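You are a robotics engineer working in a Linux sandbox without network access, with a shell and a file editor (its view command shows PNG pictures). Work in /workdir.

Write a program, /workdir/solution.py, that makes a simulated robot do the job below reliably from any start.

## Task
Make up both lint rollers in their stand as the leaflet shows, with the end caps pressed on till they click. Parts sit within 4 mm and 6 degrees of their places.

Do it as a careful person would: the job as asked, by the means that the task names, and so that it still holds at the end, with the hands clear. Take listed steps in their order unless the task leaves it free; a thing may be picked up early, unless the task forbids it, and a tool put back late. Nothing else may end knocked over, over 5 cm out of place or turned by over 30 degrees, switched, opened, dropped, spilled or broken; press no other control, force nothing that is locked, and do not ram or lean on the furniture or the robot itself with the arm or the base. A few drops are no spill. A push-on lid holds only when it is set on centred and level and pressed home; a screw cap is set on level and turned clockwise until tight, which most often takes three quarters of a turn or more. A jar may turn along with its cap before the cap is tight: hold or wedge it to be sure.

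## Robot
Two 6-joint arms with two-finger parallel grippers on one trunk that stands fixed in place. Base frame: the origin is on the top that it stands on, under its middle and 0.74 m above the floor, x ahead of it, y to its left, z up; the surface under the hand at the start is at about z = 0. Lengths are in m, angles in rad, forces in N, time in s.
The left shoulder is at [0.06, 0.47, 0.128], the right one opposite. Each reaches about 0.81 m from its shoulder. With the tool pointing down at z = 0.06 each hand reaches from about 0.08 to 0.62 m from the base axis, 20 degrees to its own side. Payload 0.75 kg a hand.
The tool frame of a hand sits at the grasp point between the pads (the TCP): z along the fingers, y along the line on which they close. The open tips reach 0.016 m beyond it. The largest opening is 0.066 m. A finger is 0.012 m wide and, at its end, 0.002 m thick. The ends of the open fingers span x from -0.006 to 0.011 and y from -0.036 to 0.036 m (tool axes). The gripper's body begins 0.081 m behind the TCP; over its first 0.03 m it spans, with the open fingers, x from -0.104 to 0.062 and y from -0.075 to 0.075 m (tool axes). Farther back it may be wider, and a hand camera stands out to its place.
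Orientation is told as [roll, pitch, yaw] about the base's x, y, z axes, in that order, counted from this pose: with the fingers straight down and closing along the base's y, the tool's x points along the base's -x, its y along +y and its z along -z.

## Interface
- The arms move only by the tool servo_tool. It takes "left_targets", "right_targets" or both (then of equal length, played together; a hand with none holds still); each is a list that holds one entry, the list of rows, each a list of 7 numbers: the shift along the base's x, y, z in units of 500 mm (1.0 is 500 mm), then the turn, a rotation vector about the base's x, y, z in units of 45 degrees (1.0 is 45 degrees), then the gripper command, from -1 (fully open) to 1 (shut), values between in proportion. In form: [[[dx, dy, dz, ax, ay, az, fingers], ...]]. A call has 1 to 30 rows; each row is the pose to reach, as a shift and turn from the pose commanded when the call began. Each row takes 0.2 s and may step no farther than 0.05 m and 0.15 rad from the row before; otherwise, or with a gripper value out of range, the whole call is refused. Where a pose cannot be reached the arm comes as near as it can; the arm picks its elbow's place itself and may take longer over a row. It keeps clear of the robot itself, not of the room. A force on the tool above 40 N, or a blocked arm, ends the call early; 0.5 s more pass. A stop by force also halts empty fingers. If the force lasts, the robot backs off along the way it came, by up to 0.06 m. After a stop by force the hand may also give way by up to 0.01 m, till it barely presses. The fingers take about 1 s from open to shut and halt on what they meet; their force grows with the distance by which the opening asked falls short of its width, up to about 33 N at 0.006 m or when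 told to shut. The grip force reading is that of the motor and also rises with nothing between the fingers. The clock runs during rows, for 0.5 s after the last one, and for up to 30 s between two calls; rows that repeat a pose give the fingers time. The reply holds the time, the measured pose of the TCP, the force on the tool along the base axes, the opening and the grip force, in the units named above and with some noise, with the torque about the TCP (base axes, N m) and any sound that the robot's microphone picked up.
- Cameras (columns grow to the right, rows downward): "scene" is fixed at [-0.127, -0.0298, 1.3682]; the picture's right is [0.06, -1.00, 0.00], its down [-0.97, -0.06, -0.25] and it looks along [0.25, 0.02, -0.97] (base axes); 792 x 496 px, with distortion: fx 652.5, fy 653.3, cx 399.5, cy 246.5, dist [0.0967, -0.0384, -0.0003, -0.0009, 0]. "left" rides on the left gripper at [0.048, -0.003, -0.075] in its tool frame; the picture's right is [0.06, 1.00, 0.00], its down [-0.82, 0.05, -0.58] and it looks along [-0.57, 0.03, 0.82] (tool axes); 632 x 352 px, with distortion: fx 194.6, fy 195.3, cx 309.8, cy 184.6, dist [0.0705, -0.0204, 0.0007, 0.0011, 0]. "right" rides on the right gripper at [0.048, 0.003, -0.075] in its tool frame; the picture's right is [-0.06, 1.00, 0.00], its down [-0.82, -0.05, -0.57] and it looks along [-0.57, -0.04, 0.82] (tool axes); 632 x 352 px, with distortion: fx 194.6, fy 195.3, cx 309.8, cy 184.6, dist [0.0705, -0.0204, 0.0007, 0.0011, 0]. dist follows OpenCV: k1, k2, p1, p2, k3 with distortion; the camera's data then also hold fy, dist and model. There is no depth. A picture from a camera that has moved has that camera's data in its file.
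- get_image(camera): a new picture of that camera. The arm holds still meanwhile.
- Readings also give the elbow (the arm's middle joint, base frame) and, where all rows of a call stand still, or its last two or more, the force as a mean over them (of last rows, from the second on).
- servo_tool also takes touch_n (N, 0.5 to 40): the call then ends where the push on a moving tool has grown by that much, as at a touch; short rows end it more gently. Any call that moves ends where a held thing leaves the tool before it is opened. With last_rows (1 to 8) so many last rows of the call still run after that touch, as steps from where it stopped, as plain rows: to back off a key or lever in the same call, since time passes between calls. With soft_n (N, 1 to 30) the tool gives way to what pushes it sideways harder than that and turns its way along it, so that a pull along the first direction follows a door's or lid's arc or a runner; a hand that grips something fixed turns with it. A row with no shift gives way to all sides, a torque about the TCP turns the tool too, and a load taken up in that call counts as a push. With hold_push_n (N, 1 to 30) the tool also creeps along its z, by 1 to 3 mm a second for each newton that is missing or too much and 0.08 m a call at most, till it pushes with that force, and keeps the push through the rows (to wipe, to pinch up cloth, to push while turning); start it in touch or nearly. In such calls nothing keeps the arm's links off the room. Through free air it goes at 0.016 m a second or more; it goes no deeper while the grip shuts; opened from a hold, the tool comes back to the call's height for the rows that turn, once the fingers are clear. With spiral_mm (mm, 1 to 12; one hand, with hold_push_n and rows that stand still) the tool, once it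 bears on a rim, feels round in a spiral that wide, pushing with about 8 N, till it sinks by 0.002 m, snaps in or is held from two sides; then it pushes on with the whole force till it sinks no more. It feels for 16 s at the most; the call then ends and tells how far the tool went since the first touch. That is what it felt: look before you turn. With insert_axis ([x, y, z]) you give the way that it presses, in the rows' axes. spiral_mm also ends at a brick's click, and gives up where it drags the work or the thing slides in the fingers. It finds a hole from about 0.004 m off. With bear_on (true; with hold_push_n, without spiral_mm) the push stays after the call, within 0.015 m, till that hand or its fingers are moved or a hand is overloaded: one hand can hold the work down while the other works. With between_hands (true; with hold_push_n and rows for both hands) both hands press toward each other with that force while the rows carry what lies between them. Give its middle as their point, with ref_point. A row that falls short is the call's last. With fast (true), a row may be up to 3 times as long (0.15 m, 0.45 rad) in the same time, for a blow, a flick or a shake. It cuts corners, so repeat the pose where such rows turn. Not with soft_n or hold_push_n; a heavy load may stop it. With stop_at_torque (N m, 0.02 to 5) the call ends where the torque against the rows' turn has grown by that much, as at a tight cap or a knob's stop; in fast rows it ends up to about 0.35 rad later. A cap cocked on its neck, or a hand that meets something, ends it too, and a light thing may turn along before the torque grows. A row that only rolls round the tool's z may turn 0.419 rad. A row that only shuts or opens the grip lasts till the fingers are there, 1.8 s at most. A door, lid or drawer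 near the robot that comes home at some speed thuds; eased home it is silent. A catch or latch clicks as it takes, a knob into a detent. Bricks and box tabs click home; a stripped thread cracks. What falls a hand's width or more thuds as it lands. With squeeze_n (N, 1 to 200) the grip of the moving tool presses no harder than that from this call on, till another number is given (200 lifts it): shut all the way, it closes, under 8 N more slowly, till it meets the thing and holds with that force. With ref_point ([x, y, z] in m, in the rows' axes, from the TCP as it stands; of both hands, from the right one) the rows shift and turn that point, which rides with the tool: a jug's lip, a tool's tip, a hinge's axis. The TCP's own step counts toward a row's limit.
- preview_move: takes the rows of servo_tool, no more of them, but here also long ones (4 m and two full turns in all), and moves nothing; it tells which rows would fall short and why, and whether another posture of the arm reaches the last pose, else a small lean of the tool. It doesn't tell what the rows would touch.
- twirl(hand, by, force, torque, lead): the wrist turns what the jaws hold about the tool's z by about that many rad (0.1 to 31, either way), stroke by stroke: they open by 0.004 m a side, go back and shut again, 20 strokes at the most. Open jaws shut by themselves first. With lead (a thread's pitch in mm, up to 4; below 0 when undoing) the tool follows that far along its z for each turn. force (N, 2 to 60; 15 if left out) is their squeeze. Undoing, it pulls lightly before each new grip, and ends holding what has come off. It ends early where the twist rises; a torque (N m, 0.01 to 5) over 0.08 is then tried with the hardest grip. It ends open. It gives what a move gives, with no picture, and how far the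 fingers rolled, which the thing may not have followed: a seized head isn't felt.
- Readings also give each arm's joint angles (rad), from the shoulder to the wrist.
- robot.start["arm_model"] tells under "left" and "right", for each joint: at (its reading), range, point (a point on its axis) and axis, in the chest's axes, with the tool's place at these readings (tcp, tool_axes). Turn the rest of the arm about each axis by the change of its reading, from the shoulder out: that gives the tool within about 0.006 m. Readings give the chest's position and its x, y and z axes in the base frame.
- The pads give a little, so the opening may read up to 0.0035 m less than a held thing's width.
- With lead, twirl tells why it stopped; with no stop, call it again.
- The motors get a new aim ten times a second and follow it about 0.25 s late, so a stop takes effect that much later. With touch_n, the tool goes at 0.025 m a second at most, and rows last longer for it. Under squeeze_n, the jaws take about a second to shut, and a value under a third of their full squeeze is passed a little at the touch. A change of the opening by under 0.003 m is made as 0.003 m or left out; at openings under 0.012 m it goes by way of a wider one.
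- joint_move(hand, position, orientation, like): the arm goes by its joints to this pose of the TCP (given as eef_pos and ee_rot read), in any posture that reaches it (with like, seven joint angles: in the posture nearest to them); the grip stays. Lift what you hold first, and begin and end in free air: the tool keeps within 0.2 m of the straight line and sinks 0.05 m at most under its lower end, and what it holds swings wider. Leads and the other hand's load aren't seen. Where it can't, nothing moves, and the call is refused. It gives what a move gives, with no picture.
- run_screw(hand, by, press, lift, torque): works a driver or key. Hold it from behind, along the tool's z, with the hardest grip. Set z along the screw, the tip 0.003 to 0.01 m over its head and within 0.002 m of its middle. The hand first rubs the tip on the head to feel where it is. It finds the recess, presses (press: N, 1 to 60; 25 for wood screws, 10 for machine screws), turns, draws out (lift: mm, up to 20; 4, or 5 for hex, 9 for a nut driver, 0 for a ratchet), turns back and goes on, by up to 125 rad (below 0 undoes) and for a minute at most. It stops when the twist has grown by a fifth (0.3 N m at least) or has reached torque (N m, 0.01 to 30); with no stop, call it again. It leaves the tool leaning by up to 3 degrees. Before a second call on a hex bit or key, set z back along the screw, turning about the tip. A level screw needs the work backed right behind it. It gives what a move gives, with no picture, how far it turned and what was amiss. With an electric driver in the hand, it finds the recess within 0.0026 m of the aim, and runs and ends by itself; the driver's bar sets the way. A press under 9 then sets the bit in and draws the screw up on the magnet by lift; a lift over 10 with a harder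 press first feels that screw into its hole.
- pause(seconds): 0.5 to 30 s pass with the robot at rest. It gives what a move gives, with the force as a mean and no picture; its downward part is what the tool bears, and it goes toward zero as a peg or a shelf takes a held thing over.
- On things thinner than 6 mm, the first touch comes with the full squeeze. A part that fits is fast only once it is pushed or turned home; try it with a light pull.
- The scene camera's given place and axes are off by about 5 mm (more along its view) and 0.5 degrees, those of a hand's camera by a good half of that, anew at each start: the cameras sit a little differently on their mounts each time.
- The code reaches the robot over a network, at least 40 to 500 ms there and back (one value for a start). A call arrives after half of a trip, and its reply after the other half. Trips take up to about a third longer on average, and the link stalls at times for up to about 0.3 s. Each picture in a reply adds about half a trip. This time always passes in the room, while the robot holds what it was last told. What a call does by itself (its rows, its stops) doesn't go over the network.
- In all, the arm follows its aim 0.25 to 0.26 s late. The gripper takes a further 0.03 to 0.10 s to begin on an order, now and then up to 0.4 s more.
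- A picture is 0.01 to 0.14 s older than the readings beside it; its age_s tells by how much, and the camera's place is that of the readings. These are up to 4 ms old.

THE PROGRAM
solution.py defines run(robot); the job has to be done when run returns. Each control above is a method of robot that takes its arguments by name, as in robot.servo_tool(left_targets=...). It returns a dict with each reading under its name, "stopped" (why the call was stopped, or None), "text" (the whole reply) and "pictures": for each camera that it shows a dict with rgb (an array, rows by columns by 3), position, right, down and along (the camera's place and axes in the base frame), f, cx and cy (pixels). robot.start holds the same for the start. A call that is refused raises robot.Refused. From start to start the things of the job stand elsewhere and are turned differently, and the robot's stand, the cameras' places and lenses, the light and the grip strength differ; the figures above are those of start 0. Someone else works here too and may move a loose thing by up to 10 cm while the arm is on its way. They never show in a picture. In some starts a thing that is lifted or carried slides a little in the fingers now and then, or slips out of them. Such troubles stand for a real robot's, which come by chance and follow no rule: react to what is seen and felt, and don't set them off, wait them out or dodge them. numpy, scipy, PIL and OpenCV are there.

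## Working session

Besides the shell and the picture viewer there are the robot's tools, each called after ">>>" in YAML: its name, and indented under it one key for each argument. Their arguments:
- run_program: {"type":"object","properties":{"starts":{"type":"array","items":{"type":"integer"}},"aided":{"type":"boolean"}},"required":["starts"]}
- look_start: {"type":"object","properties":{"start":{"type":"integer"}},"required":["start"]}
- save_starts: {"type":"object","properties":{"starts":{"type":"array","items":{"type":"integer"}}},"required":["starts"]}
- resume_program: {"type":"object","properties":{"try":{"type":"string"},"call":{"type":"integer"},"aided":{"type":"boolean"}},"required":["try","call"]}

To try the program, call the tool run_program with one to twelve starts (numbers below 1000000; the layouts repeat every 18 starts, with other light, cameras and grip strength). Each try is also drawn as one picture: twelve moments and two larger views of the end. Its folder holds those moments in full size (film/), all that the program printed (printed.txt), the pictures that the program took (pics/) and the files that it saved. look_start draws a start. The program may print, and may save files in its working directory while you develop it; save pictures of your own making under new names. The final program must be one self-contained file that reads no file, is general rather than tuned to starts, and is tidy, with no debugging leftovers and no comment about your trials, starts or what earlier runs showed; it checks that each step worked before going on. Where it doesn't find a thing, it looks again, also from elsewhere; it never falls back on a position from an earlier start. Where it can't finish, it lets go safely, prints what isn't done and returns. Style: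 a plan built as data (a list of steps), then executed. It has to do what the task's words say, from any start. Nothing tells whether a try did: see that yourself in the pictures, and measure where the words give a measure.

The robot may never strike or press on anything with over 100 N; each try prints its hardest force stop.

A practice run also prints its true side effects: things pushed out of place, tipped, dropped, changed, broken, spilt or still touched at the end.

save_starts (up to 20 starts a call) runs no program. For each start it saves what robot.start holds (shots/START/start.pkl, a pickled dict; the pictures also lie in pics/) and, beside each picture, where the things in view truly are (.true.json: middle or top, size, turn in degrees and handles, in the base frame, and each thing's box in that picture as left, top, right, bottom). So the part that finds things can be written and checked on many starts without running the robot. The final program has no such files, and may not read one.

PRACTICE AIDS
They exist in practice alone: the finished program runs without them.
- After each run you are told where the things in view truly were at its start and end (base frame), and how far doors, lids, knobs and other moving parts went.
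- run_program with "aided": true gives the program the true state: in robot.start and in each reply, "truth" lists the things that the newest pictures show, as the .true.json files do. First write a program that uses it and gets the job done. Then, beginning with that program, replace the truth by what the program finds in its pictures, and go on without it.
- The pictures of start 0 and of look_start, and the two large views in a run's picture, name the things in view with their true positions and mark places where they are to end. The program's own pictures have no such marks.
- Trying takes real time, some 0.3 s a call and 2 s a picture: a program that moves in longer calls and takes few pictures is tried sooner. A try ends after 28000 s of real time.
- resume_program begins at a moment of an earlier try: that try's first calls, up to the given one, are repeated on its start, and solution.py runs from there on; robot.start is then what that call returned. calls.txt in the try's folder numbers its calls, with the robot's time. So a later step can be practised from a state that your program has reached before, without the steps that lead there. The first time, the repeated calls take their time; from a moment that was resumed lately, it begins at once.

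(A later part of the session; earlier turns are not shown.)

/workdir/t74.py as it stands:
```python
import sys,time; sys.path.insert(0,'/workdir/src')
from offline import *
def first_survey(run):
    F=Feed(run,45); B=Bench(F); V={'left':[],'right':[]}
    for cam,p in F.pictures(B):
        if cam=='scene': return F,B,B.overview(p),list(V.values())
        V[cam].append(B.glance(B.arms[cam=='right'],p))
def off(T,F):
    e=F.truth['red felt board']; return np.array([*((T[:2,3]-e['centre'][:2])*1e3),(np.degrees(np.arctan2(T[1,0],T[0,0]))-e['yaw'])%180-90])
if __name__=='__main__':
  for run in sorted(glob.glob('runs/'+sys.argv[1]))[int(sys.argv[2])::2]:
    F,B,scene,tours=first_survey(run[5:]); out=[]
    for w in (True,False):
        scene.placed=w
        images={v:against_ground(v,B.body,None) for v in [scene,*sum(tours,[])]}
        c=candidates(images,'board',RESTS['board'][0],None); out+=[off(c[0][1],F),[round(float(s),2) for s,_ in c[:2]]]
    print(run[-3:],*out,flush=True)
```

>>> run_program:
  starts: [204,205,206,207,208,209,210,211,212,213,214,215]

```text
start 204: the program ran to its end; ended at 227 s after 178 calls; force stops 0; side effects: none; picture: runs/028_start204/film.png
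truly, at the start (base frame, m): pink roller handle middle [0.362, -0.131, 0.03], turned -90.0 degrees; short sticky roll middle [0.497, -0.167, 0.04], turned -138.0 degrees; white roller handle middle [0.367, 0.269, 0.037], turned -90.0 degrees; blue spool middle [0.462, 0.407, 0.059], turned 116.0 degrees; long sticky roll middle [0.583, 0.347, 0.02], turned 91.0 degrees; clear roller cover middle [0.266, -0.003, 0.073], turned 111.0 degrees; pink end cap middle [0.315, -0.195, 0.016], turned 83.0 degrees; white end cap middle [0.246, 0.372, 0.016], turned -57.0 degrees; roller stand middle [0.365, 0.068, 0.031], turned -90.0 degrees; red felt board middle [0.365, 0.068, 0.019], turned -90.0 degrees; lint roller leaflet middle [0.635, 0.068, 0.133], turned -90.0 degrees; pink t-shirt middle [0.434, -0.456, 0.041], its own corners (two of the hem, then the upper outer ends) [[0.515, -0.46, 0.006], [0.429, -0.479, 0.006], [0.413, -0.374, 0.015], [0.492, -0.515, 0.01]], the middle of its top edge [0.339, -0.403, 0.006], 16% lying open; small washing tub middle [0.44, -0.452, 0.045], turned 90.0 degrees
truly, at the end (base frame, m): pink roller handle middle [0.362, -0.131, 0.03], turned -90.0 degrees; short sticky roll middle [0.497, -0.167, 0.04], turned -138.0 degrees; white roller handle middle [0.367, 0.269, 0.037], turned -90.0 degrees; blue spool middle [0.462, 0.407, 0.059], turned 116.0 degrees; long sticky roll middle [0.583, 0.347, 0.02], turned 91.0 degrees; clear roller cover middle [0.266, -0.003, 0.073], turned 111.0 degrees; pink end cap middle [0.315, -0.195, 0.016], turned 83.0 degrees; white end cap middle [0.246, 0.372, 0.016], turned -57.0 degrees; pink t-shirt middle [0.434, -0.456, 0.041], its own corners (two of the hem, then the upper outer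 ends) [[0.515, -0.46, 0.006], [0.429, -0.479, 0.006], [0.413, -0.374, 0.015], [0.492, -0.515, 0.01]], the middle of its top edge [0.339, -0.403, 0.006], 16% lying open; small washing tub middle [0.44, -0.452, 0.045], turned 90.0 degrees; roller stand middle [0.365, 0.068, 0.031], turned -90.0 degrees; red felt board middle [0.365, 0.068, 0.019], turned -90.0 degrees; lint roller leaflet middle [0.635, 0.068, 0.133], turned -90.0 degrees
Stopped, as the short roll cannot be found. Not fitted: pink handle, short roll, pink cap, white handle, spool, long roll, white cap, cover.

start 205: the program ran to its end; ended at 656 s after 511 calls; force stops 0; side effects: none; picture: runs/028_start205/film.png
truly, at the start (base frame, m): pink roller handle middle [0.363, -0.131, 0.03], turned -90.0 degrees; short sticky roll middle [0.562, -0.267, 0.016], turned 91.0 degrees; white roller handle middle [0.367, 0.269, 0.037], turned -90.0 degrees; blue spool middle [0.504, 0.41, 0.059], turned 33.0 degrees; long sticky roll middle [0.378, 0.369, 0.058], turned -34.0 degrees; clear roller cover middle [0.314, -0.211, 0.073], turned -52.0 degrees; pink end cap middle [0.203, 0.129, 0.008], turned 114.0 degrees; white end cap middle [0.213, 0.308, 0.013], turned -6.0 degrees; roller stand middle [0.365, 0.068, 0.031], turned -90.0 degrees; red felt board middle [0.365, 0.068, 0.019], turned -90.0 degrees; lint roller leaflet middle [0.622, 0.091, 0.133], turned -89.0 degrees
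truly, at the end (base frame, m): pink roller handle middle [0.365, 0.023, 0.094], turned -99.0 degrees; short sticky roll middle [0.364, 0.024, 0.128], turned 15.0 degrees; white roller handle middle [0.365, 0.109, 0.128], turned -161.0 degrees; blue spool middle [0.365, 0.109, 0.179], turned -91.0 degrees; long sticky roll middle [0.365, 0.109, 0.178], turned -126.0 degrees; clear roller cover middle [0.364, 0.107, 0.193], turned -8.0 degrees; pink end cap middle [0.365, 0.023, 0.17], turned 127.0 degrees; white end cap middle [0.365, 0.109, 0.239], turned 112.0 degrees; pink t-shirt middle [0.434, -0.456, 0.041], its own corners (two of the hem, then the upper outer ends) [[0.515, -0.459, 0.006], [0.429, -0.479, 0.006], [0.414, -0.374, 0.015], [0.492, -0.515, 0.01]], the middle of its top edge [0.339, -0.402, 0.006], 16% lying open; small washing tub middle [0.44, -0.452, 0.045], turned 90.0 degrees; roller stand middle [0.365, 0.068, 0.031], turned -90.0 degrees; lint roller leaflet middle [0.622, 0.091, 0.133], turned -89.0 degrees; red felt board middle [0.365, 0.068, 0.019], turned -90.0 degrees
Fitting the cover: the cover does not sit in its place.
Both rollers are made up.

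start 206: the program ran to its end; ended at 640 s after 450 calls; force stops 0; side effects: none; picture: runs/028_start206/film.png
truly, at the start (base frame, m): pink roller handle middle [0.313, -0.231, 0.03], turned -90.0 degrees; short sticky roll middle [0.221, -0.112, 0.04], turned 155.0 degrees; white roller handle middle [0.317, 0.169, 0.037], turned -90.0 degrees; blue spool middle [0.228, -0.02, 0.059], turned 97.0 degrees; long sticky roll middle [0.208, 0.061, 0.058], turned 49.0 degrees; clear roller cover middle [0.286, -0.309, 0.073], turned 160.0 degrees; pink end cap middle [0.466, -0.322, 0.013], turned -165.0 degrees; white end cap middle [0.172, -0.043, 0.015], turned -97.0 degrees; roller stand middle [0.315, -0.032, 0.031], turned -90.0 degrees; red felt board middle [0.315, -0.032, 0.019], turned -90.0 degrees; lint roller leaflet middle [0.585, -0.032, 0.133], turned -90.0 degrees; pink t-shirt middle [0.384, -0.556, 0.041], its own corners (two of the hem, then the upper outer ends) [[0.465, -0.56, 0.006], [0.379, -0.579, 0.006], [0.364, -0.474, 0.015], [0.442, -0.615, 0.01]], the middle of its top edge [0.289, -0.503, 0.006], 16% lying open
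truly, at the end (base frame, m): pink roller handle middle [0.316, -0.079, 0.094], turned 52.0 degrees; short sticky roll middle [0.316, -0.079, 0.128], turned 171.0 degrees; white roller handle middle [0.315, 0.01, 0.128], turned -171.0 degrees; blue spool middle [0.315, 0.009, 0.179], turned 104.0 degrees; long sticky roll middle [0.315, 0.009, 0.178], turned 21.0 degrees; clear roller cover middle [0.315, 0.01, 0.188], turned -97.0 degrees; pink end cap middle [0.316, -0.079, 0.17], turned -119.0 degrees; white end cap middle [0.315, 0.01, 0.239], turned -20.0 degrees; pink t-shirt middle [0.384, -0.556, 0.041], its own corners (two of the hem, then the upper outer ends) [[0.465, -0.56, 0.006], [0.379, -0.579, 0.006], [0.364, -0.474, 0.015], [0.442, -0.615, 0.01]], the middle of its top edge [0.289, -0.503, 0.006], 16% lying open; small washing tub middle [0.39, -0.552, 0.045], turned 90.0 degrees; roller stand middle [0.315, -0.032, 0.031], turned -90.0 degrees; lint roller leaflet middle [0.585, -0.032, 0.133], turned -90.0 degrees; red felt board middle [0.315, -0.032, 0.019], turned -90.0 degrees
Both rollers are made up.

start 207: the program ran to its end; ended at 824 s after 537 calls; force stops 0; side effects: none; picture: runs/028_start207/film.png
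truly, at the start (base frame, m): pink roller handle middle [0.363, -0.181, 0.03], turned -90.0 degrees; short sticky roll middle [0.201, -0.147, 0.032], turned -164.0 degrees; white roller handle middle [0.367, 0.219, 0.037], turned -90.0 degrees; blue spool middle [0.246, 0.11, 0.059], turned 7.0 degrees; long sticky roll middle [0.144, 0.195, 0.019], turned 91.0 degrees; clear roller cover middle [0.43, -0.307, 0.073], turned 14.0 degrees; pink end cap middle [0.208, 0.012, 0.008], turned -99.0 degrees; white end cap middle [0.219, 0.297, 0.014], turned 9.0 degrees; roller stand middle [0.365, 0.018, 0.031], turned -90.0 degrees; red felt board middle [0.365, 0.018, 0.019], turned -90.0 degrees; lint roller leaflet middle [0.631, 0.034, 0.133], turned -90.0 degrees; pink t-shirt middle [0.434, -0.506, 0.041], its own corners (two of the hem, then the upper outer ends) [[0.515, -0.509, 0.006], [0.429, -0.529, 0.006], [0.414, -0.424, 0.015], [0.492, -0.565, 0.01]], the middle of its top edge [0.339, -0.452, 0.006], 16% lying open
truly, at the end (base frame, m): pink roller handle middle [0.366, -0.027, 0.094], turned -24.0 degrees; short sticky roll middle [0.366, -0.028, 0.128], turned -148.0 degrees; white roller handle middle [0.364, 0.06, 0.128], turned 155.0 degrees; long sticky roll middle [0.365, 0.061, 0.178], turned -136.0 degrees; clear roller cover middle [0.365, 0.061, 0.188], turned 44.0 degrees; pink end cap middle [0.366, -0.027, 0.17], turned -64.0 degrees; white end cap middle [0.364, 0.06, 0.239], turned 130.0 degrees; pink t-shirt middle [0.434, -0.506, 0.041], its own corners (two of the hem, then the upper outer ends) [[0.515, -0.509, 0.006], [0.429, -0.529, 0.006], [0.414, -0.424, 0.015], [0.492, -0.565, 0.01]], the middle of its top edge [0.339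, -0.452, 0.006], 16% lying open; small washing tub middle [0.44, -0.502, 0.045], turned 90.0 degrees; roller stand middle [0.365, 0.018, 0.031], turned -90.0 degrees; red felt board middle [0.365, 0.018, 0.019], turned -90.0 degrees; lint roller leaflet middle [0.631, 0.034, 0.133], turned -90.0 degrees
Fitting the long roll: the left arm stopped: stopped (left hand): the held thing left the tool; the commanded pose is now the measured one.
Both rollers are made up.

start 208: the program ran to its end; ended at 598 s after 463 calls; force stops 0; side effects: none; picture: runs/028_start208/film.png
truly, at the start (base frame, m): pink roller handle middle [0.263, -0.181, 0.03], turned -90.0 degrees; short sticky roll middle [0.38, -0.304, 0.04], turned 90.0 degrees; white roller handle middle [0.267, 0.219, 0.037], turned -90.0 degrees; blue spool middle [0.213, 0.353, 0.059], turned 100.0 degrees; long sticky roll middle [0.365, 0.448, 0.019], turned -176.0 degrees; clear roller cover middle [0.183, -0.042, 0.073], turned 96.0 degrees; pink end cap middle [0.298, -0.262, 0.016], turned 18.0 degrees; white end cap middle [0.118, 0.244, 0.014], turned 101.0 degrees; roller stand middle [0.265, 0.018, 0.031], turned -90.0 degrees; red felt board middle [0.265, 0.018, 0.019], turned -90.0 degrees; lint roller leaflet middle [0.535, 0.018, 0.133], turned -90.0 degrees; pink t-shirt middle [0.334, -0.506, 0.041], its own corners (two of the hem, then the upper outer ends) [[0.415, -0.51, 0.006], [0.329, -0.529, 0.006], [0.314, -0.424, 0.015], [0.392, -0.565, 0.01]], the middle of its top edge [0.239, -0.453, 0.006], 16% lying open; small washing tub middle [0.34, -0.502, 0.045], turned 90.0 degrees
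truly, at the end (base frame, m): pink roller handle middle [0.264, -0.028, 0.094], turned -24.0 degrees; short sticky roll middle [0.264, -0.029, 0.128], turned -150.0 degrees; white roller handle middle [0.265, 0.06, 0.128], turned -127.0 degrees; long sticky roll middle [0.265, 0.061, 0.178], turned 165.0 degrees; clear roller cover middle [0.265, 0.06, 0.188], turned 116.0 degrees; pink end cap middle [0.264, -0.028, 0.17], turned 77.0 degrees; white end cap middle [0.265, 0.06, 0.239], turned -153.0 degrees; pink t-shirt middle [0.334, -0.506, 0.041], its own corners (two of the hem, then the upper outer ends) [[0.415, -0.51, 0.006], [0.329, -0.529, 0.006], [0.314, -0.424, 0.015], [0.392, -0.565, 0.01]], the middle of its top edge [0.239, -0.453, 0.006], 16% lying open; small washing tub middle [0.34, -0.502, 0.045], turned 90.0 degrees; lint roller leaflet middle [0.535, 0.018, 0.133], turned -90.0 degrees; roller stand middle [0.265, 0.018, 0.031], turned -90.0 degrees
Both rollers are made up.

start 209: the program ran to its end; ended at 777 s after 466 calls; force stops 0; side effects: none; picture: runs/028_start209/film.png
truly, at the start (base frame, m): pink roller handle middle [0.313, -0.231, 0.03], turned -90.0 degrees; short sticky roll middle [0.424, -0.414, 0.032], turned -68.0 degrees; white roller handle middle [0.317, 0.169, 0.037], turned -90.0 degrees; blue spool middle [0.224, 0.287, 0.059], turned 50.0 degrees; long sticky roll middle [0.151, 0.298, 0.05], turned -47.0 degrees; clear roller cover middle [0.32, -0.414, 0.065], turned -123.0 degrees; pink end cap middle [0.165, -0.13, 0.013], turned 118.0 degrees; white end cap middle [0.4, 0.356, 0.008], turned 154.0 degrees; roller stand middle [0.315, -0.032, 0.031], turned -90.0 degrees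; red felt board middle [0.315, -0.032, 0.019], turned -90.0 degrees; lint roller leaflet middle [0.575, 0.001, 0.133], turned -89.0 degrees
truly, at the end (base frame, m): pink roller handle middle [0.316, -0.077, 0.094], turned -70.0 degrees; short sticky roll middle [0.315, -0.078, 0.128], turned 51.0 degrees; white roller handle middle [0.316, 0.01, 0.128], turned -129.0 degrees; long sticky roll middle [0.316, 0.009, 0.178], turned -141.0 degrees; clear roller cover middle [0.315, 0.01, 0.188], turned -3.0 degrees; pink end cap middle [0.316, -0.077, 0.17], turned 28.0 degrees; white end cap middle [0.316, 0.01, 0.239], turned 42.0 degrees; pink t-shirt middle [0.384, -0.556, 0.041], its own corners (two of the hem, then the upper outer ends) [[0.465, -0.56, 0.006], [0.379, -0.579, 0.006], [0.364, -0.474, 0.015], [0.442, -0.615, 0.01]], the middle of its top edge [0.289, -0.503, 0.006], 16% lying open; small washing tub middle [0.39, -0.552, 0.045], turned 90.0 degrees; roller stand middle [0.315, -0.032, 0.031], turned -90.0 degrees; red felt board middle [0.315, -0.032, 0.019], turned -90.0 degrees; lint roller leaflet middle [0.575, 0.001, 0.133], turned -89.0 degrees
Both rollers are made up.

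start 210: the program ran to its end; ended at 612 s after 448 calls; force stops 0; side effects: none; picture: runs/028_start210/film.png
truly, at the start (base frame, m): pink roller handle middle [0.313, -0.181, 0.03], turned -90.0 degrees; short sticky roll middle [0.188, -0.191, 0.04], turned 103.0 degrees; white roller handle middle [0.317, 0.219, 0.037], turned -90.0 degrees; blue spool middle [0.278, 0.361, 0.059], turned -147.0 degrees; long sticky roll middle [0.326, 0.283, 0.058], turned -99.0 degrees; clear roller cover middle [0.442, -0.313, 0.073], turned 28.0 degrees; pink end cap middle [0.359, -0.368, 0.008], turned -35.0 degrees; white end cap middle [0.188, 0.051, 0.016], turned -59.0 degrees; roller stand middle [0.315, 0.018, 0.031], turned -90.0 degrees; red felt board middle [0.315, 0.018, 0.019], turned -90.0 degrees; lint roller leaflet middle [0.585, 0.018, 0.133], turned -90.0 degrees
truly, at the end (base frame, m): pink roller handle middle [0.315, -0.028, 0.094], turned -84.0 degrees; short sticky roll middle [0.315, -0.028, 0.128], turned 136.0 degrees; white roller handle middle [0.316, 0.06, 0.128], turned -169.0 degrees; long sticky roll middle [0.315, 0.06, 0.178], turned 173.0 degrees; clear roller cover middle [0.316, 0.061, 0.188], turned 124.0 degrees; pink end cap middle [0.315, -0.028, 0.17], turned 71.0 degrees; white end cap middle [0.316, 0.06, 0.239], turned -73.0 degrees; pink t-shirt middle [0.384, -0.506, 0.041], its own corners (two of the hem, then the upper outer ends) [[0.465, -0.51, 0.006], [0.379, -0.529, 0.006], [0.364, -0.424, 0.015], [0.442, -0.565, 0.01]], the middle of its top edge [0.289, -0.453, 0.006], 16% lying open; small washing tub middle [0.39, -0.502, 0.045], turned 90.0 degrees; roller stand middle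 [0.315, 0.018, 0.031], turned -90.0 degrees; lint roller leaflet middle [0.585, 0.018, 0.133], turned -90.0 degrees; red felt board middle [0.315, 0.018, 0.019], turned -90.0 degrees
Both rollers are made up.

start 211: the program ran to its end; ended at 659 s after 432 calls; force stops 0; side effects: none; picture: runs/028_start211/film.png
truly, at the start (base frame, m): pink roller handle middle [0.262, -0.231, 0.03], turned -90.0 degrees; short sticky roll middle [0.213, -0.3, 0.04], turned -105.0 degrees; white roller handle middle [0.267, 0.169, 0.037], turned -90.0 degrees; blue spool middle [0.306, 0.349, 0.051], turned 164.0 degrees; long sticky roll middle [0.376, 0.305, 0.058], turned 70.0 degrees; clear roller cover middle [0.146, -0.086, 0.073], turned 143.0 degrees; pink end cap middle [0.106, -0.216, 0.008], turned 120.0 degrees; white end cap middle [0.17, 0.281, 0.016], turned 154.0 degrees; roller stand middle [0.265, -0.032, 0.031], turned -90.0 degrees; lint roller leaflet middle [0.526, -0.017, 0.133], turned -88.0 degrees; red felt board middle [0.265, -0.032, 0.019], turned -90.0 degrees
truly, at the end (base frame, m): pink roller handle middle [0.265, -0.078, 0.094], turned -7.0 degrees; short sticky roll middle [0.265, -0.078, 0.128], turned -150.0 degrees; white roller handle middle [0.265, 0.009, 0.128], turned -160.0 degrees; blue spool middle [0.265, 0.01, 0.179], turned 73.0 degrees; long sticky roll middle [0.265, 0.009, 0.178], turned -21.0 degrees; clear roller cover middle [0.265, 0.01, 0.188], turned 173.0 degrees; pink end cap middle [0.265, -0.078, 0.17], turned 134.0 degrees; white end cap middle [0.265, 0.009, 0.239], turned 64.0 degrees; pink t-shirt middle [0.334, -0.556, 0.041], its own corners (two of the hem, then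 the upper outer ends) [[0.415, -0.56, 0.006], [0.329, -0.579, 0.006], [0.313, -0.474, 0.015], [0.392, -0.615, 0.01]], the middle of its top edge [0.239, -0.503, 0.006], 16% lying open; small washing tub middle [0.34, -0.552, 0.045], turned 90.0 degrees; lint roller leaflet middle [0.526, -0.017, 0.133], turned -88.0 degrees; roller stand middle [0.265, -0.032, 0.031], turned -90.0 degrees; red felt board middle [0.265, -0.032, 0.019], turned -90.0 degrees
Both rollers are made up.

start 212: the program ran to its end; ended at 640 s after 466 calls; force stops 0; side effects: none; picture: runs/028_start212/film.png
truly, at the start (base frame, m): pink roller handle middle [0.212, -0.181, 0.03], turned -90.0 degrees; short sticky roll middle [0.222, -0.254, 0.04], turned -11.0 degrees; white roller handle middle [0.217, 0.219, 0.037], turned -90.0 degrees; blue spool middle [0.291, 0.309, 0.059], turned -43.0 degrees; long sticky roll middle [0.312, 0.456, 0.02], turned -179.0 degrees; clear roller cover middle [0.1, -0.021, 0.073], turned 11.0 degrees; pink end cap middle [0.34, -0.32, 0.016], turned -179.0 degrees; white end cap middle [0.099, 0.068, 0.016], turned 93.0 degrees; pink t-shirt middle [0.284, -0.506, 0.041], its own corners (two of the hem, then the upper outer ends) [[0.365, -0.51, 0.006], [0.279, -0.529, 0.006], [0.263, -0.424, 0.015], [0.342, -0.565, 0.01]], the middle of its top edge [0.189, -0.453, 0.006], 16% lying open; small washing tub middle [0.29, -0.502, 0.045], turned 90.0 degrees; roller stand middle [0.215, 0.018, 0.031], turned -90.0 degrees; red felt board middle [0.215, 0.018, 0.019], turned -90.0 degrees; lint roller leaflet middle [0.482, -0.04, 0.133], turned -89.0 degrees
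truly, at the end (base frame, m): pink roller handle middle [0.215, -0.028, 0.094], turned 6.0 degrees; short sticky roll middle [0.214, -0.028, 0.128], turned 64.0 degrees; white roller handle middle [0.215, 0.06, 0.128], turned -173.0 degrees; long sticky roll middle [0.214, 0.06, 0.178], turned 89.0 degrees; clear roller cover middle [0.215, 0.061, 0.188], turned 40.0 degrees; pink end cap middle [0.215, -0.028, 0.17], turned -74.0 degrees; white end cap middle [0.215, 0.06, 0.239], turned 48.0 degrees; pink t-shirt middle [0.284, -0.506, 0.041], its own corners (two of the hem, then the upper outer ends) [[0.365, -0.51, 0.006], [0.279, -0.529, 0.006], [0.263, -0.424, 0.015], [0.342, -0.565, 0.01]], the middle of its top edge [0.189, -0.453, 0.006], 16% lying open; small washing tub middle [0.29, -0.502, 0.045], turned 90.0 degrees; lint roller leaflet middle [0.482, -0.04, 0.133], turned -89.0 degrees
Both rollers are made up.

start 213: the program ran to its end; ended at 571 s after 451 calls; force stops 0; side effects: none; picture: runs/028_start213/film.png
truly, at the start (base frame, m): pink roller handle middle [0.263, -0.231, 0.03], turned -90.0 degrees; short sticky roll middle [0.273, -0.325, 0.04], turned -19.0 degrees; white roller handle middle [0.267, 0.169, 0.037], turned -90.0 degrees; blue spool middle [0.41, 0.345, 0.051], turned -128.0 degrees; long sticky roll middle [0.126, 0.074, 0.058], turned -155.0 degrees; clear roller cover middle [0.327, -0.413, 0.065], turned -38.0 degrees; pink end cap middle [0.325, -0.315, 0.016], turned 175.0 degrees; white end cap middle [0.421, 0.273, 0.012], turned 128.0 degrees; roller stand middle [0.265, -0.032, 0.031], turned -90.0 degrees; red felt board middle [0.265, -0.032, 0.019], turned -90.0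 degrees; lint roller leaflet middle [0.53, -0.056, 0.133], turned -90.0 degrees; pink t-shirt middle [0.334, -0.556, 0.041], its own corners (two of the hem, then the upper outer ends) [[0.415, -0.56, 0.006], [0.329, -0.579, 0.006], [0.314, -0.474, 0.015], [0.392, -0.615, 0.01]], the middle of its top edge [0.239, -0.503, 0.006], 16% lying open; small washing tub middle [0.34, -0.552, 0.045], turned 90.0 degrees
truly, at the end (base frame, m): short sticky roll middle [0.265, -0.078, 0.128], turned 74.0 degrees; white roller handle middle [0.265, 0.009, 0.128], turned -159.0 degrees; long sticky roll middle [0.264, 0.01, 0.178], turned 161.0 degrees; clear roller cover middle [0.264, 0.01, 0.188], turned 82.0 degrees; pink end cap middle [0.266, -0.077, 0.17], turned -65.0 degrees; white end cap middle [0.265, 0.009, 0.239], turned 55.0 degrees; pink t-shirt middle [0.334, -0.556, 0.041], its own corners (two of the hem, then the upper outer ends) [[0.415, -0.56, 0.006], [0.329, -0.579, 0.006], [0.314, -0.474, 0.015], [0.392, -0.615, 0.01]], the middle of its top edge [0.239, -0.503, 0.006], 16% lying open; small washing tub middle [0.34, -0.552, 0.045], turned 90.0 degrees; lint roller leaflet middle [0.53, -0.056, 0.133], turned -90.0 degrees; roller stand middle [0.265, -0.032, 0.031], turned -90.0 degrees
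Both rollers are made up.

start 214: the program ran to its end; ended at 587 s after 421 calls; force stops 0; side effects: none; picture: runs/028_start214/film.png
truly, at the start (base frame, m): pink roller handle middle [0.362, -0.181, 0.03], turned -90.0 degrees; short sticky roll middle [0.347, -0.313, 0.04], turned 178.0 degrees; white roller handle middle [0.367, 0.219, 0.037], turned -90.0 degrees; blue spool middle [0.273, 0.122, 0.059], turned -109.0 degrees; long sticky roll middle [0.146, 0.027, 0.019], turned -84.0 degrees; clear roller cover middle [0.246, -0.223, 0.073], turned -177.0 degrees; pink end cap middle [0.255, -0.079, 0.016], turned -73.0 degrees; white end cap middle [0.41, 0.328, 0.016], turned 137.0 degrees; roller stand middle [0.365, 0.018, 0.031], turned -90.0 degrees; red felt board middle [0.365, 0.018, 0.019], turned -90.0 degrees; lint roller leaflet middle [0.626, 0.024, 0.133], turned -88.0 degrees; pink t-shirt middle [0.434, -0.506, 0.041], its own corners (two of the hem, then the upper outer ends) [[0.515, -0.51, 0.006], [0.429, -0.529, 0.006], [0.413, -0.424, 0.015], [0.492, -0.565, 0.01]], the middle of its top edge [0.339, -0.453, 0.006], 16% lying open; small washing tub middle [0.44, -0.502, 0.045], turned 90.0 degrees
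truly, at the end (base frame, m): pink roller handle middle [0.365, -0.028, 0.094], turned -22.0 degrees; short sticky roll middle [0.365, -0.028, 0.128], turned -46.0 degrees; white roller handle middle [0.366, 0.06, 0.128], turned 155.0 degrees; blue spool middle [0.366, 0.061, 0.179], turned -156.0 degrees; long sticky roll middle [0.366, 0.061, 0.178], turned -45.0 degrees; clear roller cover middle [0.365, 0.06, 0.188], turned -134.0 degrees; pink end cap middle [0.365, -0.028, 0.17], turned -89.0 degrees; white end cap middle [0.366, 0.06, 0.239], turned 61.0 degrees; pink t-shirt middle [0.434, -0.506, 0.041], its own corners (two of the hem, then the upper outer ends) [[0.515, -0.51, 0.006], [0.429, -0.529, 0.006], [0.413, -0.424, 0.015], [0.492, -0.565, 0.01]], the middle of its top edge [0.339, -0.453, 0.006], 16% lying open; small washing tub middle [0.44, -0.502, 0.045], turned 90.0 degrees; roller stand middle [0.365, 0.018, 0.031], turned -90.0 degrees; red felt board middle [0.365, 0.018, 0.019], turned -90.0 degrees
Both rollers are made up.

start 215: the program ran to its end; ended at 601 s after 481 calls; force stops 0; side effects: none; picture: runs/028_start215/film.png
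truly, at the start (base frame, m): pink roller handle middle [0.262, -0.181, 0.03], turned -90.0 degrees; short sticky roll middle [0.26, -0.281, 0.04], turned 104.0 degrees; white roller handle middle [0.267, 0.219, 0.037], turned -90.0 degrees; blue spool middle [0.222, 0.346, 0.059], turned 152.0 degrees; long sticky roll middle [0.141, 0.083, 0.058], turned 114.0 degrees; clear roller cover middle [0.278, -0.37, 0.065], turned 111.0 degrees; pink end cap middle [0.141, -0.191, 0.016], turned 0.0 degrees; white end cap middle [0.306, 0.328, 0.016], turned 59.0 degrees; roller stand middle [0.265, 0.018, 0.031], turned -90.0 degrees; red felt board middle [0.265, 0.018, 0.019], turned -90.0 degrees; lint roller leaflet middle [0.535, 0.018, 0.133], turned -90.0 degrees; pink t-shirt middle [0.334, -0.506, 0.041], its own corners (two of the hem, then the upper outer ends) [[0.415, -0.51, 0.006], [0.329, -0.529, 0.006], [0.313, -0.424, 0.015], [0.392, -0.565, 0.01]], the middle of its top edge [0.239, -0.453, 0.006], 16% lying open; small washing tub middle [0.34, -0.502, 0.045], turned 90.0 degrees
truly, at the end (base frame, m): pink roller handle middle [0.264, -0.028, 0.094], turned -7.0 degrees; short sticky roll middle [0.264, -0.028, 0.128], turned -167.0 degrees; white roller handle middle [0.266, 0.06, 0.128], turned -172.0 degrees; long sticky roll middle [0.264, 0.059, 0.178], turned 97.0 degrees; clear roller cover middle [0.266, 0.059, 0.188], turned -129.0 degrees; pink end cap middle [0.264, -0.028, 0.17], turned 44.0 degrees; white end cap middle [0.266, 0.06, 0.239], turned -33.0 degrees; pink t-shirt middle [0.334, -0.506, 0.041], its own corners (two of the hem, then the upper outer ends) [[0.415, -0.51, 0.006], [0.329, -0.529, 0.006], [0.313, -0.424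, 0.015], [0.392, -0.565, 0.01]], the middle of its top edge [0.239, -0.453, 0.006], 16% lying open; small washing tub middle [0.34, -0.502, 0.045], turned 90.0 degrees; lint roller leaflet middle [0.535, 0.018, 0.133], turned -90.0 degrees; roller stand middle [0.265, 0.018, 0.031], turned -90.0 degrees
Both rollers are made up.
```

View /workdir/runs/028_start204/film.png

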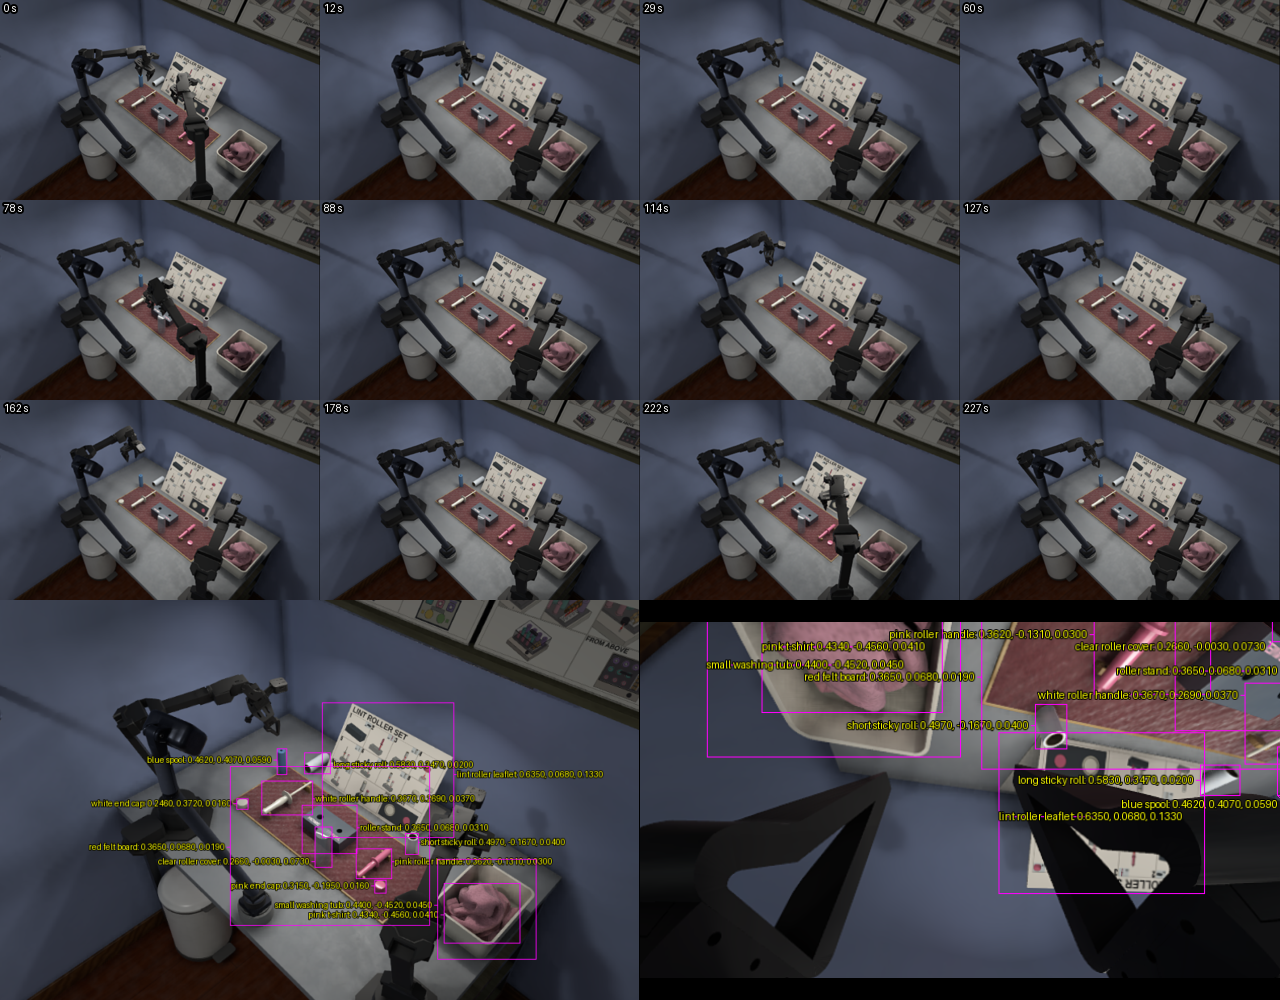

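```bash
cd /workdir; ls runs/028_start204 runs/028_start204/pics | head -40; cat src/dev.py; cat t75.py; cat src/offline.py
```

```text
runs/028_start204:
calls.txt
film
film.png
pics
printed.txt
solution.py

runs/028_start204/pics:
000_left.json
000_left.png
000_right.json
000_right.png
000_scene.json
000_scene.png
008_left.json
008_left.png
010_left.json
010_left.png
012_left.json
012_left.png
017_left.json
017_left.png
019_left.json
019_left.png
023_left.json
023_left.png
026_right.json
026_right.png
028_right.json
028_right.png
030_right.json
030_right.png
035_right.json
035_right.png
037_right.json
037_right.png
041_right.json
041_right.png
042_scene.json
"""dev only: room from the truth"""
import core
from shapefit import *
def true_room(entries):
    th={t.name:t for t in map(true_thing,[e for e in entries if 'size' in e]) if t}
    c=flat(th['board'].T[:3,3]); fx=[]
    lf=[e for e in entries if 'leaflet' in e['name']]
    lf=flat(lf[0]['centre']) if lf else c+[.26,0,0]
    fx.append(Thing('leaflet',shifted(spun(1,29.3*DEG),lf-X*.095),shape=Box([0,-.215,0],[.1,.215,.308])))
    fx.append(Thing('tub',pose(p=c+[.075,-.52,0]),shape=Box([-.12,-.09,0],[.12,.09,.135])))
    fx.append(Thing('wall',pose(p=c),shape=Box([-2,.625,-1],[2,2,2]))); fx.append(Thing('wall',pose(p=c),shape=Box([.39,-2,-1],[2,2,2])))
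    fx.append(Thing('ceiling',pose(p=c),shape=Box([.05,-2,.62],[2,2,2])))
    ground=[Thing('table',pose(),shape=Box([-2,-2,-1],[2,2,0])),th['board']]
    for n in ('pink handle','white handle'):
        for z in (.016,th[n].shape.height-.022): fx.append(Thing('rest',pose(p=flat(th[n].at(z))),shape=Box([-.007,-.022,0],[.007,.022,.037])))
    return th,fx,ground
import os, traceback, time, viz
from harness import Rec
np.set_printoptions(precision=1,suppress=True,linewidth=250,sign=' ',legacy='1.25')
class Log(Rec):
    truth={}
    def put(s,name,kw,r):
        Rec.put(s,name,kw,r)
        for e in r.get('truth') or []: s.truth[e['name']]=e
        if name in('servo_tool','joint_move'):
            h=kw.get('hand') or ('left' if 'left_targets' in kw else 'right')
            extra=[l for l in r['text'].splitlines() if not l.startswith(('left','right','chest','clock'))]
            if name=='servo_tool' or extra or r['stopped']: core.note('   ',name[:5],h,r['clock'],'F',r[h+'_ft_force'],'open',r[h+'_opening'],r[h+'_finger_force'],r['stopped'] or '',extra or '')
def instrument(robot):
    robot=Log(robot); out=open('out.txt','w'); os.makedirs('snaps',exist_ok=True)
    def note(*a): print(robot.n,*[round(float(x),4 if abs(x)<.1 else 2) if isinstance(x,(float,np.floating)) else x for x in a],file=out,flush=True)
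    def snap(tag,views,things,others):
        ims=[viz.overlay(v,things,others,s=2,C=core) for v in views]
        im=np.hstack([i[::-1,::-1][:704,330:934] for i in ims if i.shape[0]==704] or ims[:1]).copy()
        cv2.putText(im,f'{robot.n} {tag}',(4,20),0,.7,(255,255,0),2); cv2.imwrite(f'snaps/{robot.n:03d}_{tag.replace(" ","_")}.jpg',im[...,::-1])
        for t in things:
            for e in robot.truth.values():
                k=true_thing(e) if 'size' in e else None
                if k and k.name==t.name: note('      vs truth',t.name,(t.middle-e['centre'])*1e3,'true tilt',e['tilt'],e['foot_top_z'])
    core.note,core.snap=note,snap
    return robot
def main(robot,aided=False):
    robot=instrument(robot); t=time.process_time()
    checkpoints()
    try: core.run(robot)
    except Trouble as e:
        print('TROUBLE',e); core.note('TROUBLE',e)
        for c in ('scene','left','right'): robot.get_image(camera=c)
    except Exception: print(traceback.format_exc()[-700:])
    core.note('cpu',time.process_time()-t)
class Replay:
    class Refused(Exception): pass
    def __init__(s,run,upto=1e9):
        import harness
        s.L=[e for e in harness.load(run) if e[0]!='note']; s.start=s.L[0][2]; s.i=0; s.upto=upto
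    def __getattr__(s,name):
        def call(**kw):
            s.i+=1
            if s.i>=min(len(s.L),s.upto): raise SystemExit
            n,k,r=s.L[s.i]
            if n!=name: print('diverged at',s.i,n,name); raise SystemExit
            return r
        return call
import pickle
def save_state(obj,path,small=False):
    class P(pickle.Pickler):
        def persistent_id(s,o): return 'robot' if isinstance(o,(Rec,Replay)) else 'view' if small and isinstance(o,View) else None
    with open(path,'wb') as f: P(f).dump(obj)
def load_state(path,robot):
    class U(pickle.Unpickler):
        def persistent_load(s,k): return robot
    return U(open(path,'rb')).load()
def checkpoints():
    old=core.Fitting.__init__
    def init(s,bench,step):
        save_state(bench,f'state_{bench.robot.n:03d}_{core.PLAN.index(step)}.pkl'); old(s,bench,step)
    core.Fitting.__init__=init
    os.makedirs('dump',exist_ok=True)
    def hook(old,name):
        def f(s,*a):
            save_state((s,a),f'dump/{s.bench.robot.n:03d}_{name}_{s.part.name.replace(" ","")}.pkl',True); return old(s,*a)
        return f
    for name in ('measure','sight','tell_ends'): setattr(core.Fitting,name,hook(getattr(core.Fitting,name),name))
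def resumed(robot,run,k):
    import glob
    robot=instrument(robot); b=load_state(sorted(glob.glob(f'/workdir/runs/{run}/state_*_{k}.pkl'))[0],robot)
    for n,p in b.found.items(): p.shape=SHAPES[n]
    checkpoints(); return b
def drop_test(robot,table):
    """practice only: lets go of a carried part behind the program's back, to rehearse the recovery"""
    todo=dict(table.get(int(os.getcwd().split('start')[-1]),{})); old=core.Arm.send
    def send(s,aim):
        old(s,aim); n=s.held.name if s.held else None
        if n in todo:
            todo[n]-=1
            if not todo[n]:
                del todo[n]; core.note('TESTDROP',n,s.held.middle*1e3); g=s.grip; s.grip=WIDEST; s.play([s.aim]*2); s.grip=g; s.play([s.aim]*2)
    core.Arm.send=send; main(robot)
def start_number(): return int(os.getcwd().split('start')[-1])
def no_press(names):
    """practice only: leaves out the first press, to rehearse pressing from above"""
    old=core.Fitting.press_home
    names=list(names)
    core.Fitting.press_home=lambda s: names.remove(s.part.name) if s.part.name in names else old(s)
def shove_stand(before,by):
    """practice only: the robot itself pushes the stand behind the program's back"""
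    from core import rate,SPINS,cheapest,spun,shifted,DEG,Z,X,Y,unit,Stand
    old=core.Fitting.carry_out
    def carry_out(s):
        if s.part.name==before:
            b=s.bench; arm=b.arms[1]; st=b.stand; p=st.at(0.04)+Y*-0.02-X*0.07
            tools=shifted(SPINS@spun(1,np.array([150,135,120])*DEG)[:,None],p).reshape(-1,4,4)
            ways=np.stack([shifted(tools,d) for d in (Z*.06,0*Z,X*by)],-3)
            j,c=rate(arm,ways[:,:2],0,b.obstacles(*b.ground),b.ground); j=cheapest(j,c,'no shove')
            b.park(b.arms[0]); arm.set_grip(0,10); b.go(arm,j[0]); b.look(arm); T=arm.tool(j[1])
            for d in (0*Z,X*(by+.015),0*Z,Z*.06): arm.glide(shifted(T,d),.004)
            core.note('TESTSHOVE')
        return old(s)
    core.Fitting.carry_out=carry_out
from t74 import *
from multiprocessing import Pool
def one(run):
    F,B,scene,tours=first_survey(run[5:]); ok=B.place(scene,tours)
    if not ok: return print(run[-3:],'NO BOARD',flush=True)
    M={}; core.note=lambda *a: M.__setitem__(a[1],a[-1][0]) if a[0]=='found' else 0
    lost=B.search(scene,sum(tours,[]),set(sys.argv[2].split(',') if sys.argv[2:] else SHAPES)-{'board'}); T={NAMES[n]:e for n,e in F.truth.items() if n in NAMES}
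    bad={n:round(float(length(error(B,t,T))),1) for n,t in B.found.items() if n in PARTS and length(error(B,t,T))>3}
    w=min(M,key=M.get)
    print(run[-3:],off(B.board.T,F),'hands %.2f'%min(support([v],B.board,B.things)[0] for v in sum(tours,[])),'scene',*['%.2f'%support([scene],B.found[n],B.things)[0] for n in ('board','stand','leaflet')],lost or '',bad or '',w,M[w],flush=True)
runs={r[-3:]:r for r in sorted(glob.glob('runs/'+sys.argv[1])) if glob.glob(r+'/log.pkl')}
Pool(2).map(one,list(runs.values()),1)
"""dev only: feeds the logged pictures of a run to a fresh Bench, whatever moves the present code would make"""
import dev, core, harness, pickle
from core import *
from shapefit import true_thing
class Feed:
    def __init__(s,run,upto=60):
        s.L=[]
        with open(f'/workdir/runs/{run}/log.pkl','rb') as f:
            while len(s.L)<upto:
                try: e=pickle.load(f)
                except EOFError: break
                for p in e[2]['pictures'].values(): p['rgb']=cv2.imdecode(p['rgb'],1)
                s.L.append(e)
        s.start=s.L[0][2]; s.truth={}
        for n,k,r in s.L:
            for e in r.get('truth') or []: s.truth.setdefault(e['name'],e)
    def pictures(s,bench):
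        for n,k,r in s.L[1:]:
            if n=='get_image': yield k['camera'],r['pictures'][k['camera']]
            elif n=='joint_move': bench.arms[k['hand']=='right'].take(r)
            elif n=='servo_tool': return
NAMES={'pink roller handle':'pink handle','white roller handle':'white handle','short sticky roll':'short roll','long sticky roll':'long roll','blue spool':'spool','clear roller cover':'cover','pink end cap':'pink cap','white end cap':'white cap','roller stand':'stand','red felt board':'board','lint roller leaflet':'leaflet','small washing tub':'tub'}
def placed(run):
    import os
    f=f'/tmp/placed_{run}.pkl'
    if not os.path.exists(f):
        B,V,T=placed_(run); B.robot=None
        for a in B.arms: a.robot=None
        pickle.dump((B,V,T),open(f,'wb'))
    return pickle.load(open(f,'rb'))
def placed_(run):
    F=Feed(run); B=Bench(F); P=F.start['pictures']
    V={'scene':[B.overview(P['scene'])],**{a.side:[B.glance(a,P[a.side])] for a in B.arms}}
    for cam,p in F.pictures(B): V[cam].append(B.overview(p) if cam=='scene' else B.glance(B.arms[cam=='right'],p))
    V['scene']=V['scene'][1:2]
    for a in B.arms: V[a.side]=V[a.side][:5 if run.startswith('014') else 6]
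    B.place(V['scene'][0],[V['left'],V['right']])
    return B,sum(V.values(),[]),{NAMES[n]:e for n,e in F.truth.items() if n in NAMES}
def error(B,thing,T):
    e=T[thing.name]; c=apply(thing.world,thing.shape.corners).mean(0)
    if thing.name=='leaflet': c=thing.at(0)+[.095,0,.133]
    return (c-flat(B.board.at(0))-e['centre']+flat(T['board']['centre']))*1e3
def true_things(B,T):
    off=B.board.T@inv(true_thing(T['board']).T)
    if off[0,0]<0: off=B.board.T@spun(2,np.pi)@inv(true_thing(T['board']).T)
    th=[t for t in (true_thing(e) for e in T.values()) if t]
    th+=[Thing('tub',pose(p=flat(T['tub']['centre']))),Thing('leaflet',shifted(spun(2,(T['leaflet']['yaw']+90)*DEG)@spun(1,29.3*DEG),flat(T['leaflet']['centre'])-X*.095))]
    for t in th: t.T=off@t.T
    return {t.name:t for t in th}
import glob
class Pictures:
    """gives the logged pictures from call i on"""
    class Refused(Exception): pass
    cache={}
    def __init__(s,run,i):
        if run not in s.cache:
            s.cache.clear(); L=s.cache[run]=[]
            with open(f'/workdir/runs/{run}/log.pkl','rb') as f:
                while True:
                    try: L.append(pickle.load(f))
                    except EOFError: break
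        s.L,s.i,s.truth=s.cache[run],i,{}
    def get_image(s,camera):
        s.i+=1
        while s.L[s.i][0]!='get_image' or s.L[s.i][1]['camera']!=camera: s.i+=1
        r=s.L[s.i][2]; p=r['pictures'][camera]
        for e in r.get('truth') or []: s.truth[NAMES.get(e['name'])]=e
        return {'pictures':{camera:{**p,'rgb':cv2.imdecode(p['rgb'],1)}}}
def dumped(pattern):
    for f in sorted(glob.glob('/tmp/dump/'+pattern)+glob.glob('/workdir/runs/'+pattern.replace('/','/dump/'))):
        run,n=f.replace('/dump/','/').split('/')[-2:]; R=Pictures(run,int(n[:3])); F,a=dev.load_state(f,R)
        for t in F.bench.found.values(): t.shape=SHAPES[t.name]
        yield run+'/'+n[:-4],F,a,R
Bench.outlines={}; Bench.false_alarms=set(); Arm.setbacks=0
```

>>> save_starts:
  starts: [204,205,207]

```text
shots/204: start.pkl, pics/000_scene.true.json, pics/000_right.true.json, pics/000_left.true.json
shots/205: start.pkl, pics/000_scene.true.json, pics/000_right.true.json, pics/000_left.true.json
shots/207: start.pkl, pics/000_scene.true.json, pics/000_right.true.json, pics/000_left.true.json
```

```bash
cd /workdir && cat runs/028_start204/pics/008_left.json; echo; cat t74.py; cat src/viz.py | head -40; ls runs/028_start204/pics | grep png | tr '\n' ' '
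```

```text
{"position": [0.2709, 0.2567, 0.3646], "right": [-0.0521, 0.9984, -0.0177], "down": [0.5739, 0.0444, 0.8178], "along": [0.8173, 0.0325, -0.5753], "f": 194.6, "cx": 309.8, "cy": 184.6, "fy": 195.3, "dist": [0.0705, -0.0204, 0.0007, 0.0011, 0], "model": "radial", "age_s": 0.093}
import sys,time; sys.path.insert(0,'/workdir/src')
from offline import *
def first_survey(run):
    F=Feed(run,45); B=Bench(F); V={'left':[],'right':[]}
    for cam,p in F.pictures(B):
        if cam=='scene': return F,B,B.overview(p),list(V.values())
        V[cam].append(B.glance(B.arms[cam=='right'],p))
def off(T,F):
    e=F.truth['red felt board']; return np.array([*((T[:2,3]-e['centre'][:2])*1e3),(np.degrees(np.arctan2(T[1,0],T[0,0]))-e['yaw'])%180-90])
if __name__=='__main__':
  for run in sorted(glob.glob('runs/'+sys.argv[1]))[int(sys.argv[2])::2]:
    F,B,scene,tours=first_survey(run[5:]); out=[]
    for w in (True,False):
        scene.placed=w
        images={v:against_ground(v,B.body,None) for v in [scene,*sum(tours,[])]}
        c=candidates(images,'board',RESTS['board'][0],None); out+=[off(c[0][1],F),[round(float(s),2) for s,_ in c[:2]]]
    print(run[-3:],*out,flush=True)
import numpy as np, cv2
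def sheet(ims,name,cols=3,scale=1.0,labels=None,gamma=1.0):
    ims=[cv2.resize(np.ascontiguousarray(i),None,fx=scale,fy=scale,interpolation=cv2.INTER_AREA if scale<1 else cv2.INTER_CUBIC) for i in ims]
    h=max(i.shape[0] for i in ims); w=max(i.shape[1] for i in ims); rows=-(-len(ims)//cols)
    W=np.zeros((h*rows,w*cols,3),np.uint8)
    for k,i in enumerate(ims):
        if i.ndim==2: i=np.dstack([i]*3)
        i=(255*(i/255)**gamma).astype(np.uint8)
        cv2.putText(i,str(labels[k] if labels else k),(3,14),0,0.5,(255,255,0),1)
        W[k//cols*h:k//cols*h+i.shape[0],k%cols*w:k%cols*w+i.shape[1]]=i
    cv2.imwrite(f'/workdir/pics/{name}.png',W[...,::-1])
def overlay(view,things,others=(),s=2,crop=None,C=None):
    if C is None: import core as C
    im=cv2.resize(np.clip(view.rgb,0,255).astype(np.uint8),None,fx=s,fy=s,interpolation=cv2.INTER_CUBIC)
    for t in things:
        o=C.Outline(view,t,[*things,*others])
        if not len(o.local): continue
        off,good=o.match(1.5)
        for u,d,g in zip(o.pixels,off,good):
            q=g*np.exp(-(d/1.2)**2)
            cv2.circle(im,tuple(np.rint(((u+.5)*s-.5)*16).astype(int)),14,(0,255,0) if q>.4 else (255,200,0) if q>.15 else (255,0,0),-1,cv2.LINE_AA,4)
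    if crop is not None:
        c=(view.project(crop[0])*s).astype(int); r=crop[1]*s
        im=cv2.copyMakeBorder(im,r,r,r,r,cv2.BORDER_CONSTANT); c=np.clip(c,0,view.size*s); im=im[c[1]:c[1]+2*r,c[0]:c[0]+2*r]
    return im
000_left.png 000_right.png 000_scene.png 008_left.png 010_left.png 012_left.png 017_left.png 019_left.png 023_left.png 026_right.png 028_right.png 030_right.png 035_right.png 037_right.png 041_right.png 042_scene.png 046_left.png 050_left.png 053_left.png 057_left.png 061_left.png 064_left.png 069_right.png 071_right.png 077_right.png 079_right.png 082_right.png 083_scene.png 087_left.png 090_left.png 092_left.png 098_left.png 100_left.png 104_left.png 107_right.png 109_right.png 113_right.png 117_right.png 122_right.png 123_scene.png 127_left.png 129_left.png 131_left.png 135_left.png 138_left.png 142_left.png 145_right.png 147_right.png 153_right.png 155_right.png 158_right.png 159_scene.png 163_left.png 165_left.png 167_left.png 171_left.png 174_left.png 179_left.png 182_right.png 185_right.png 187_right.png 193_right.png 195_right.png 198_right.png 199_scene.png 
```

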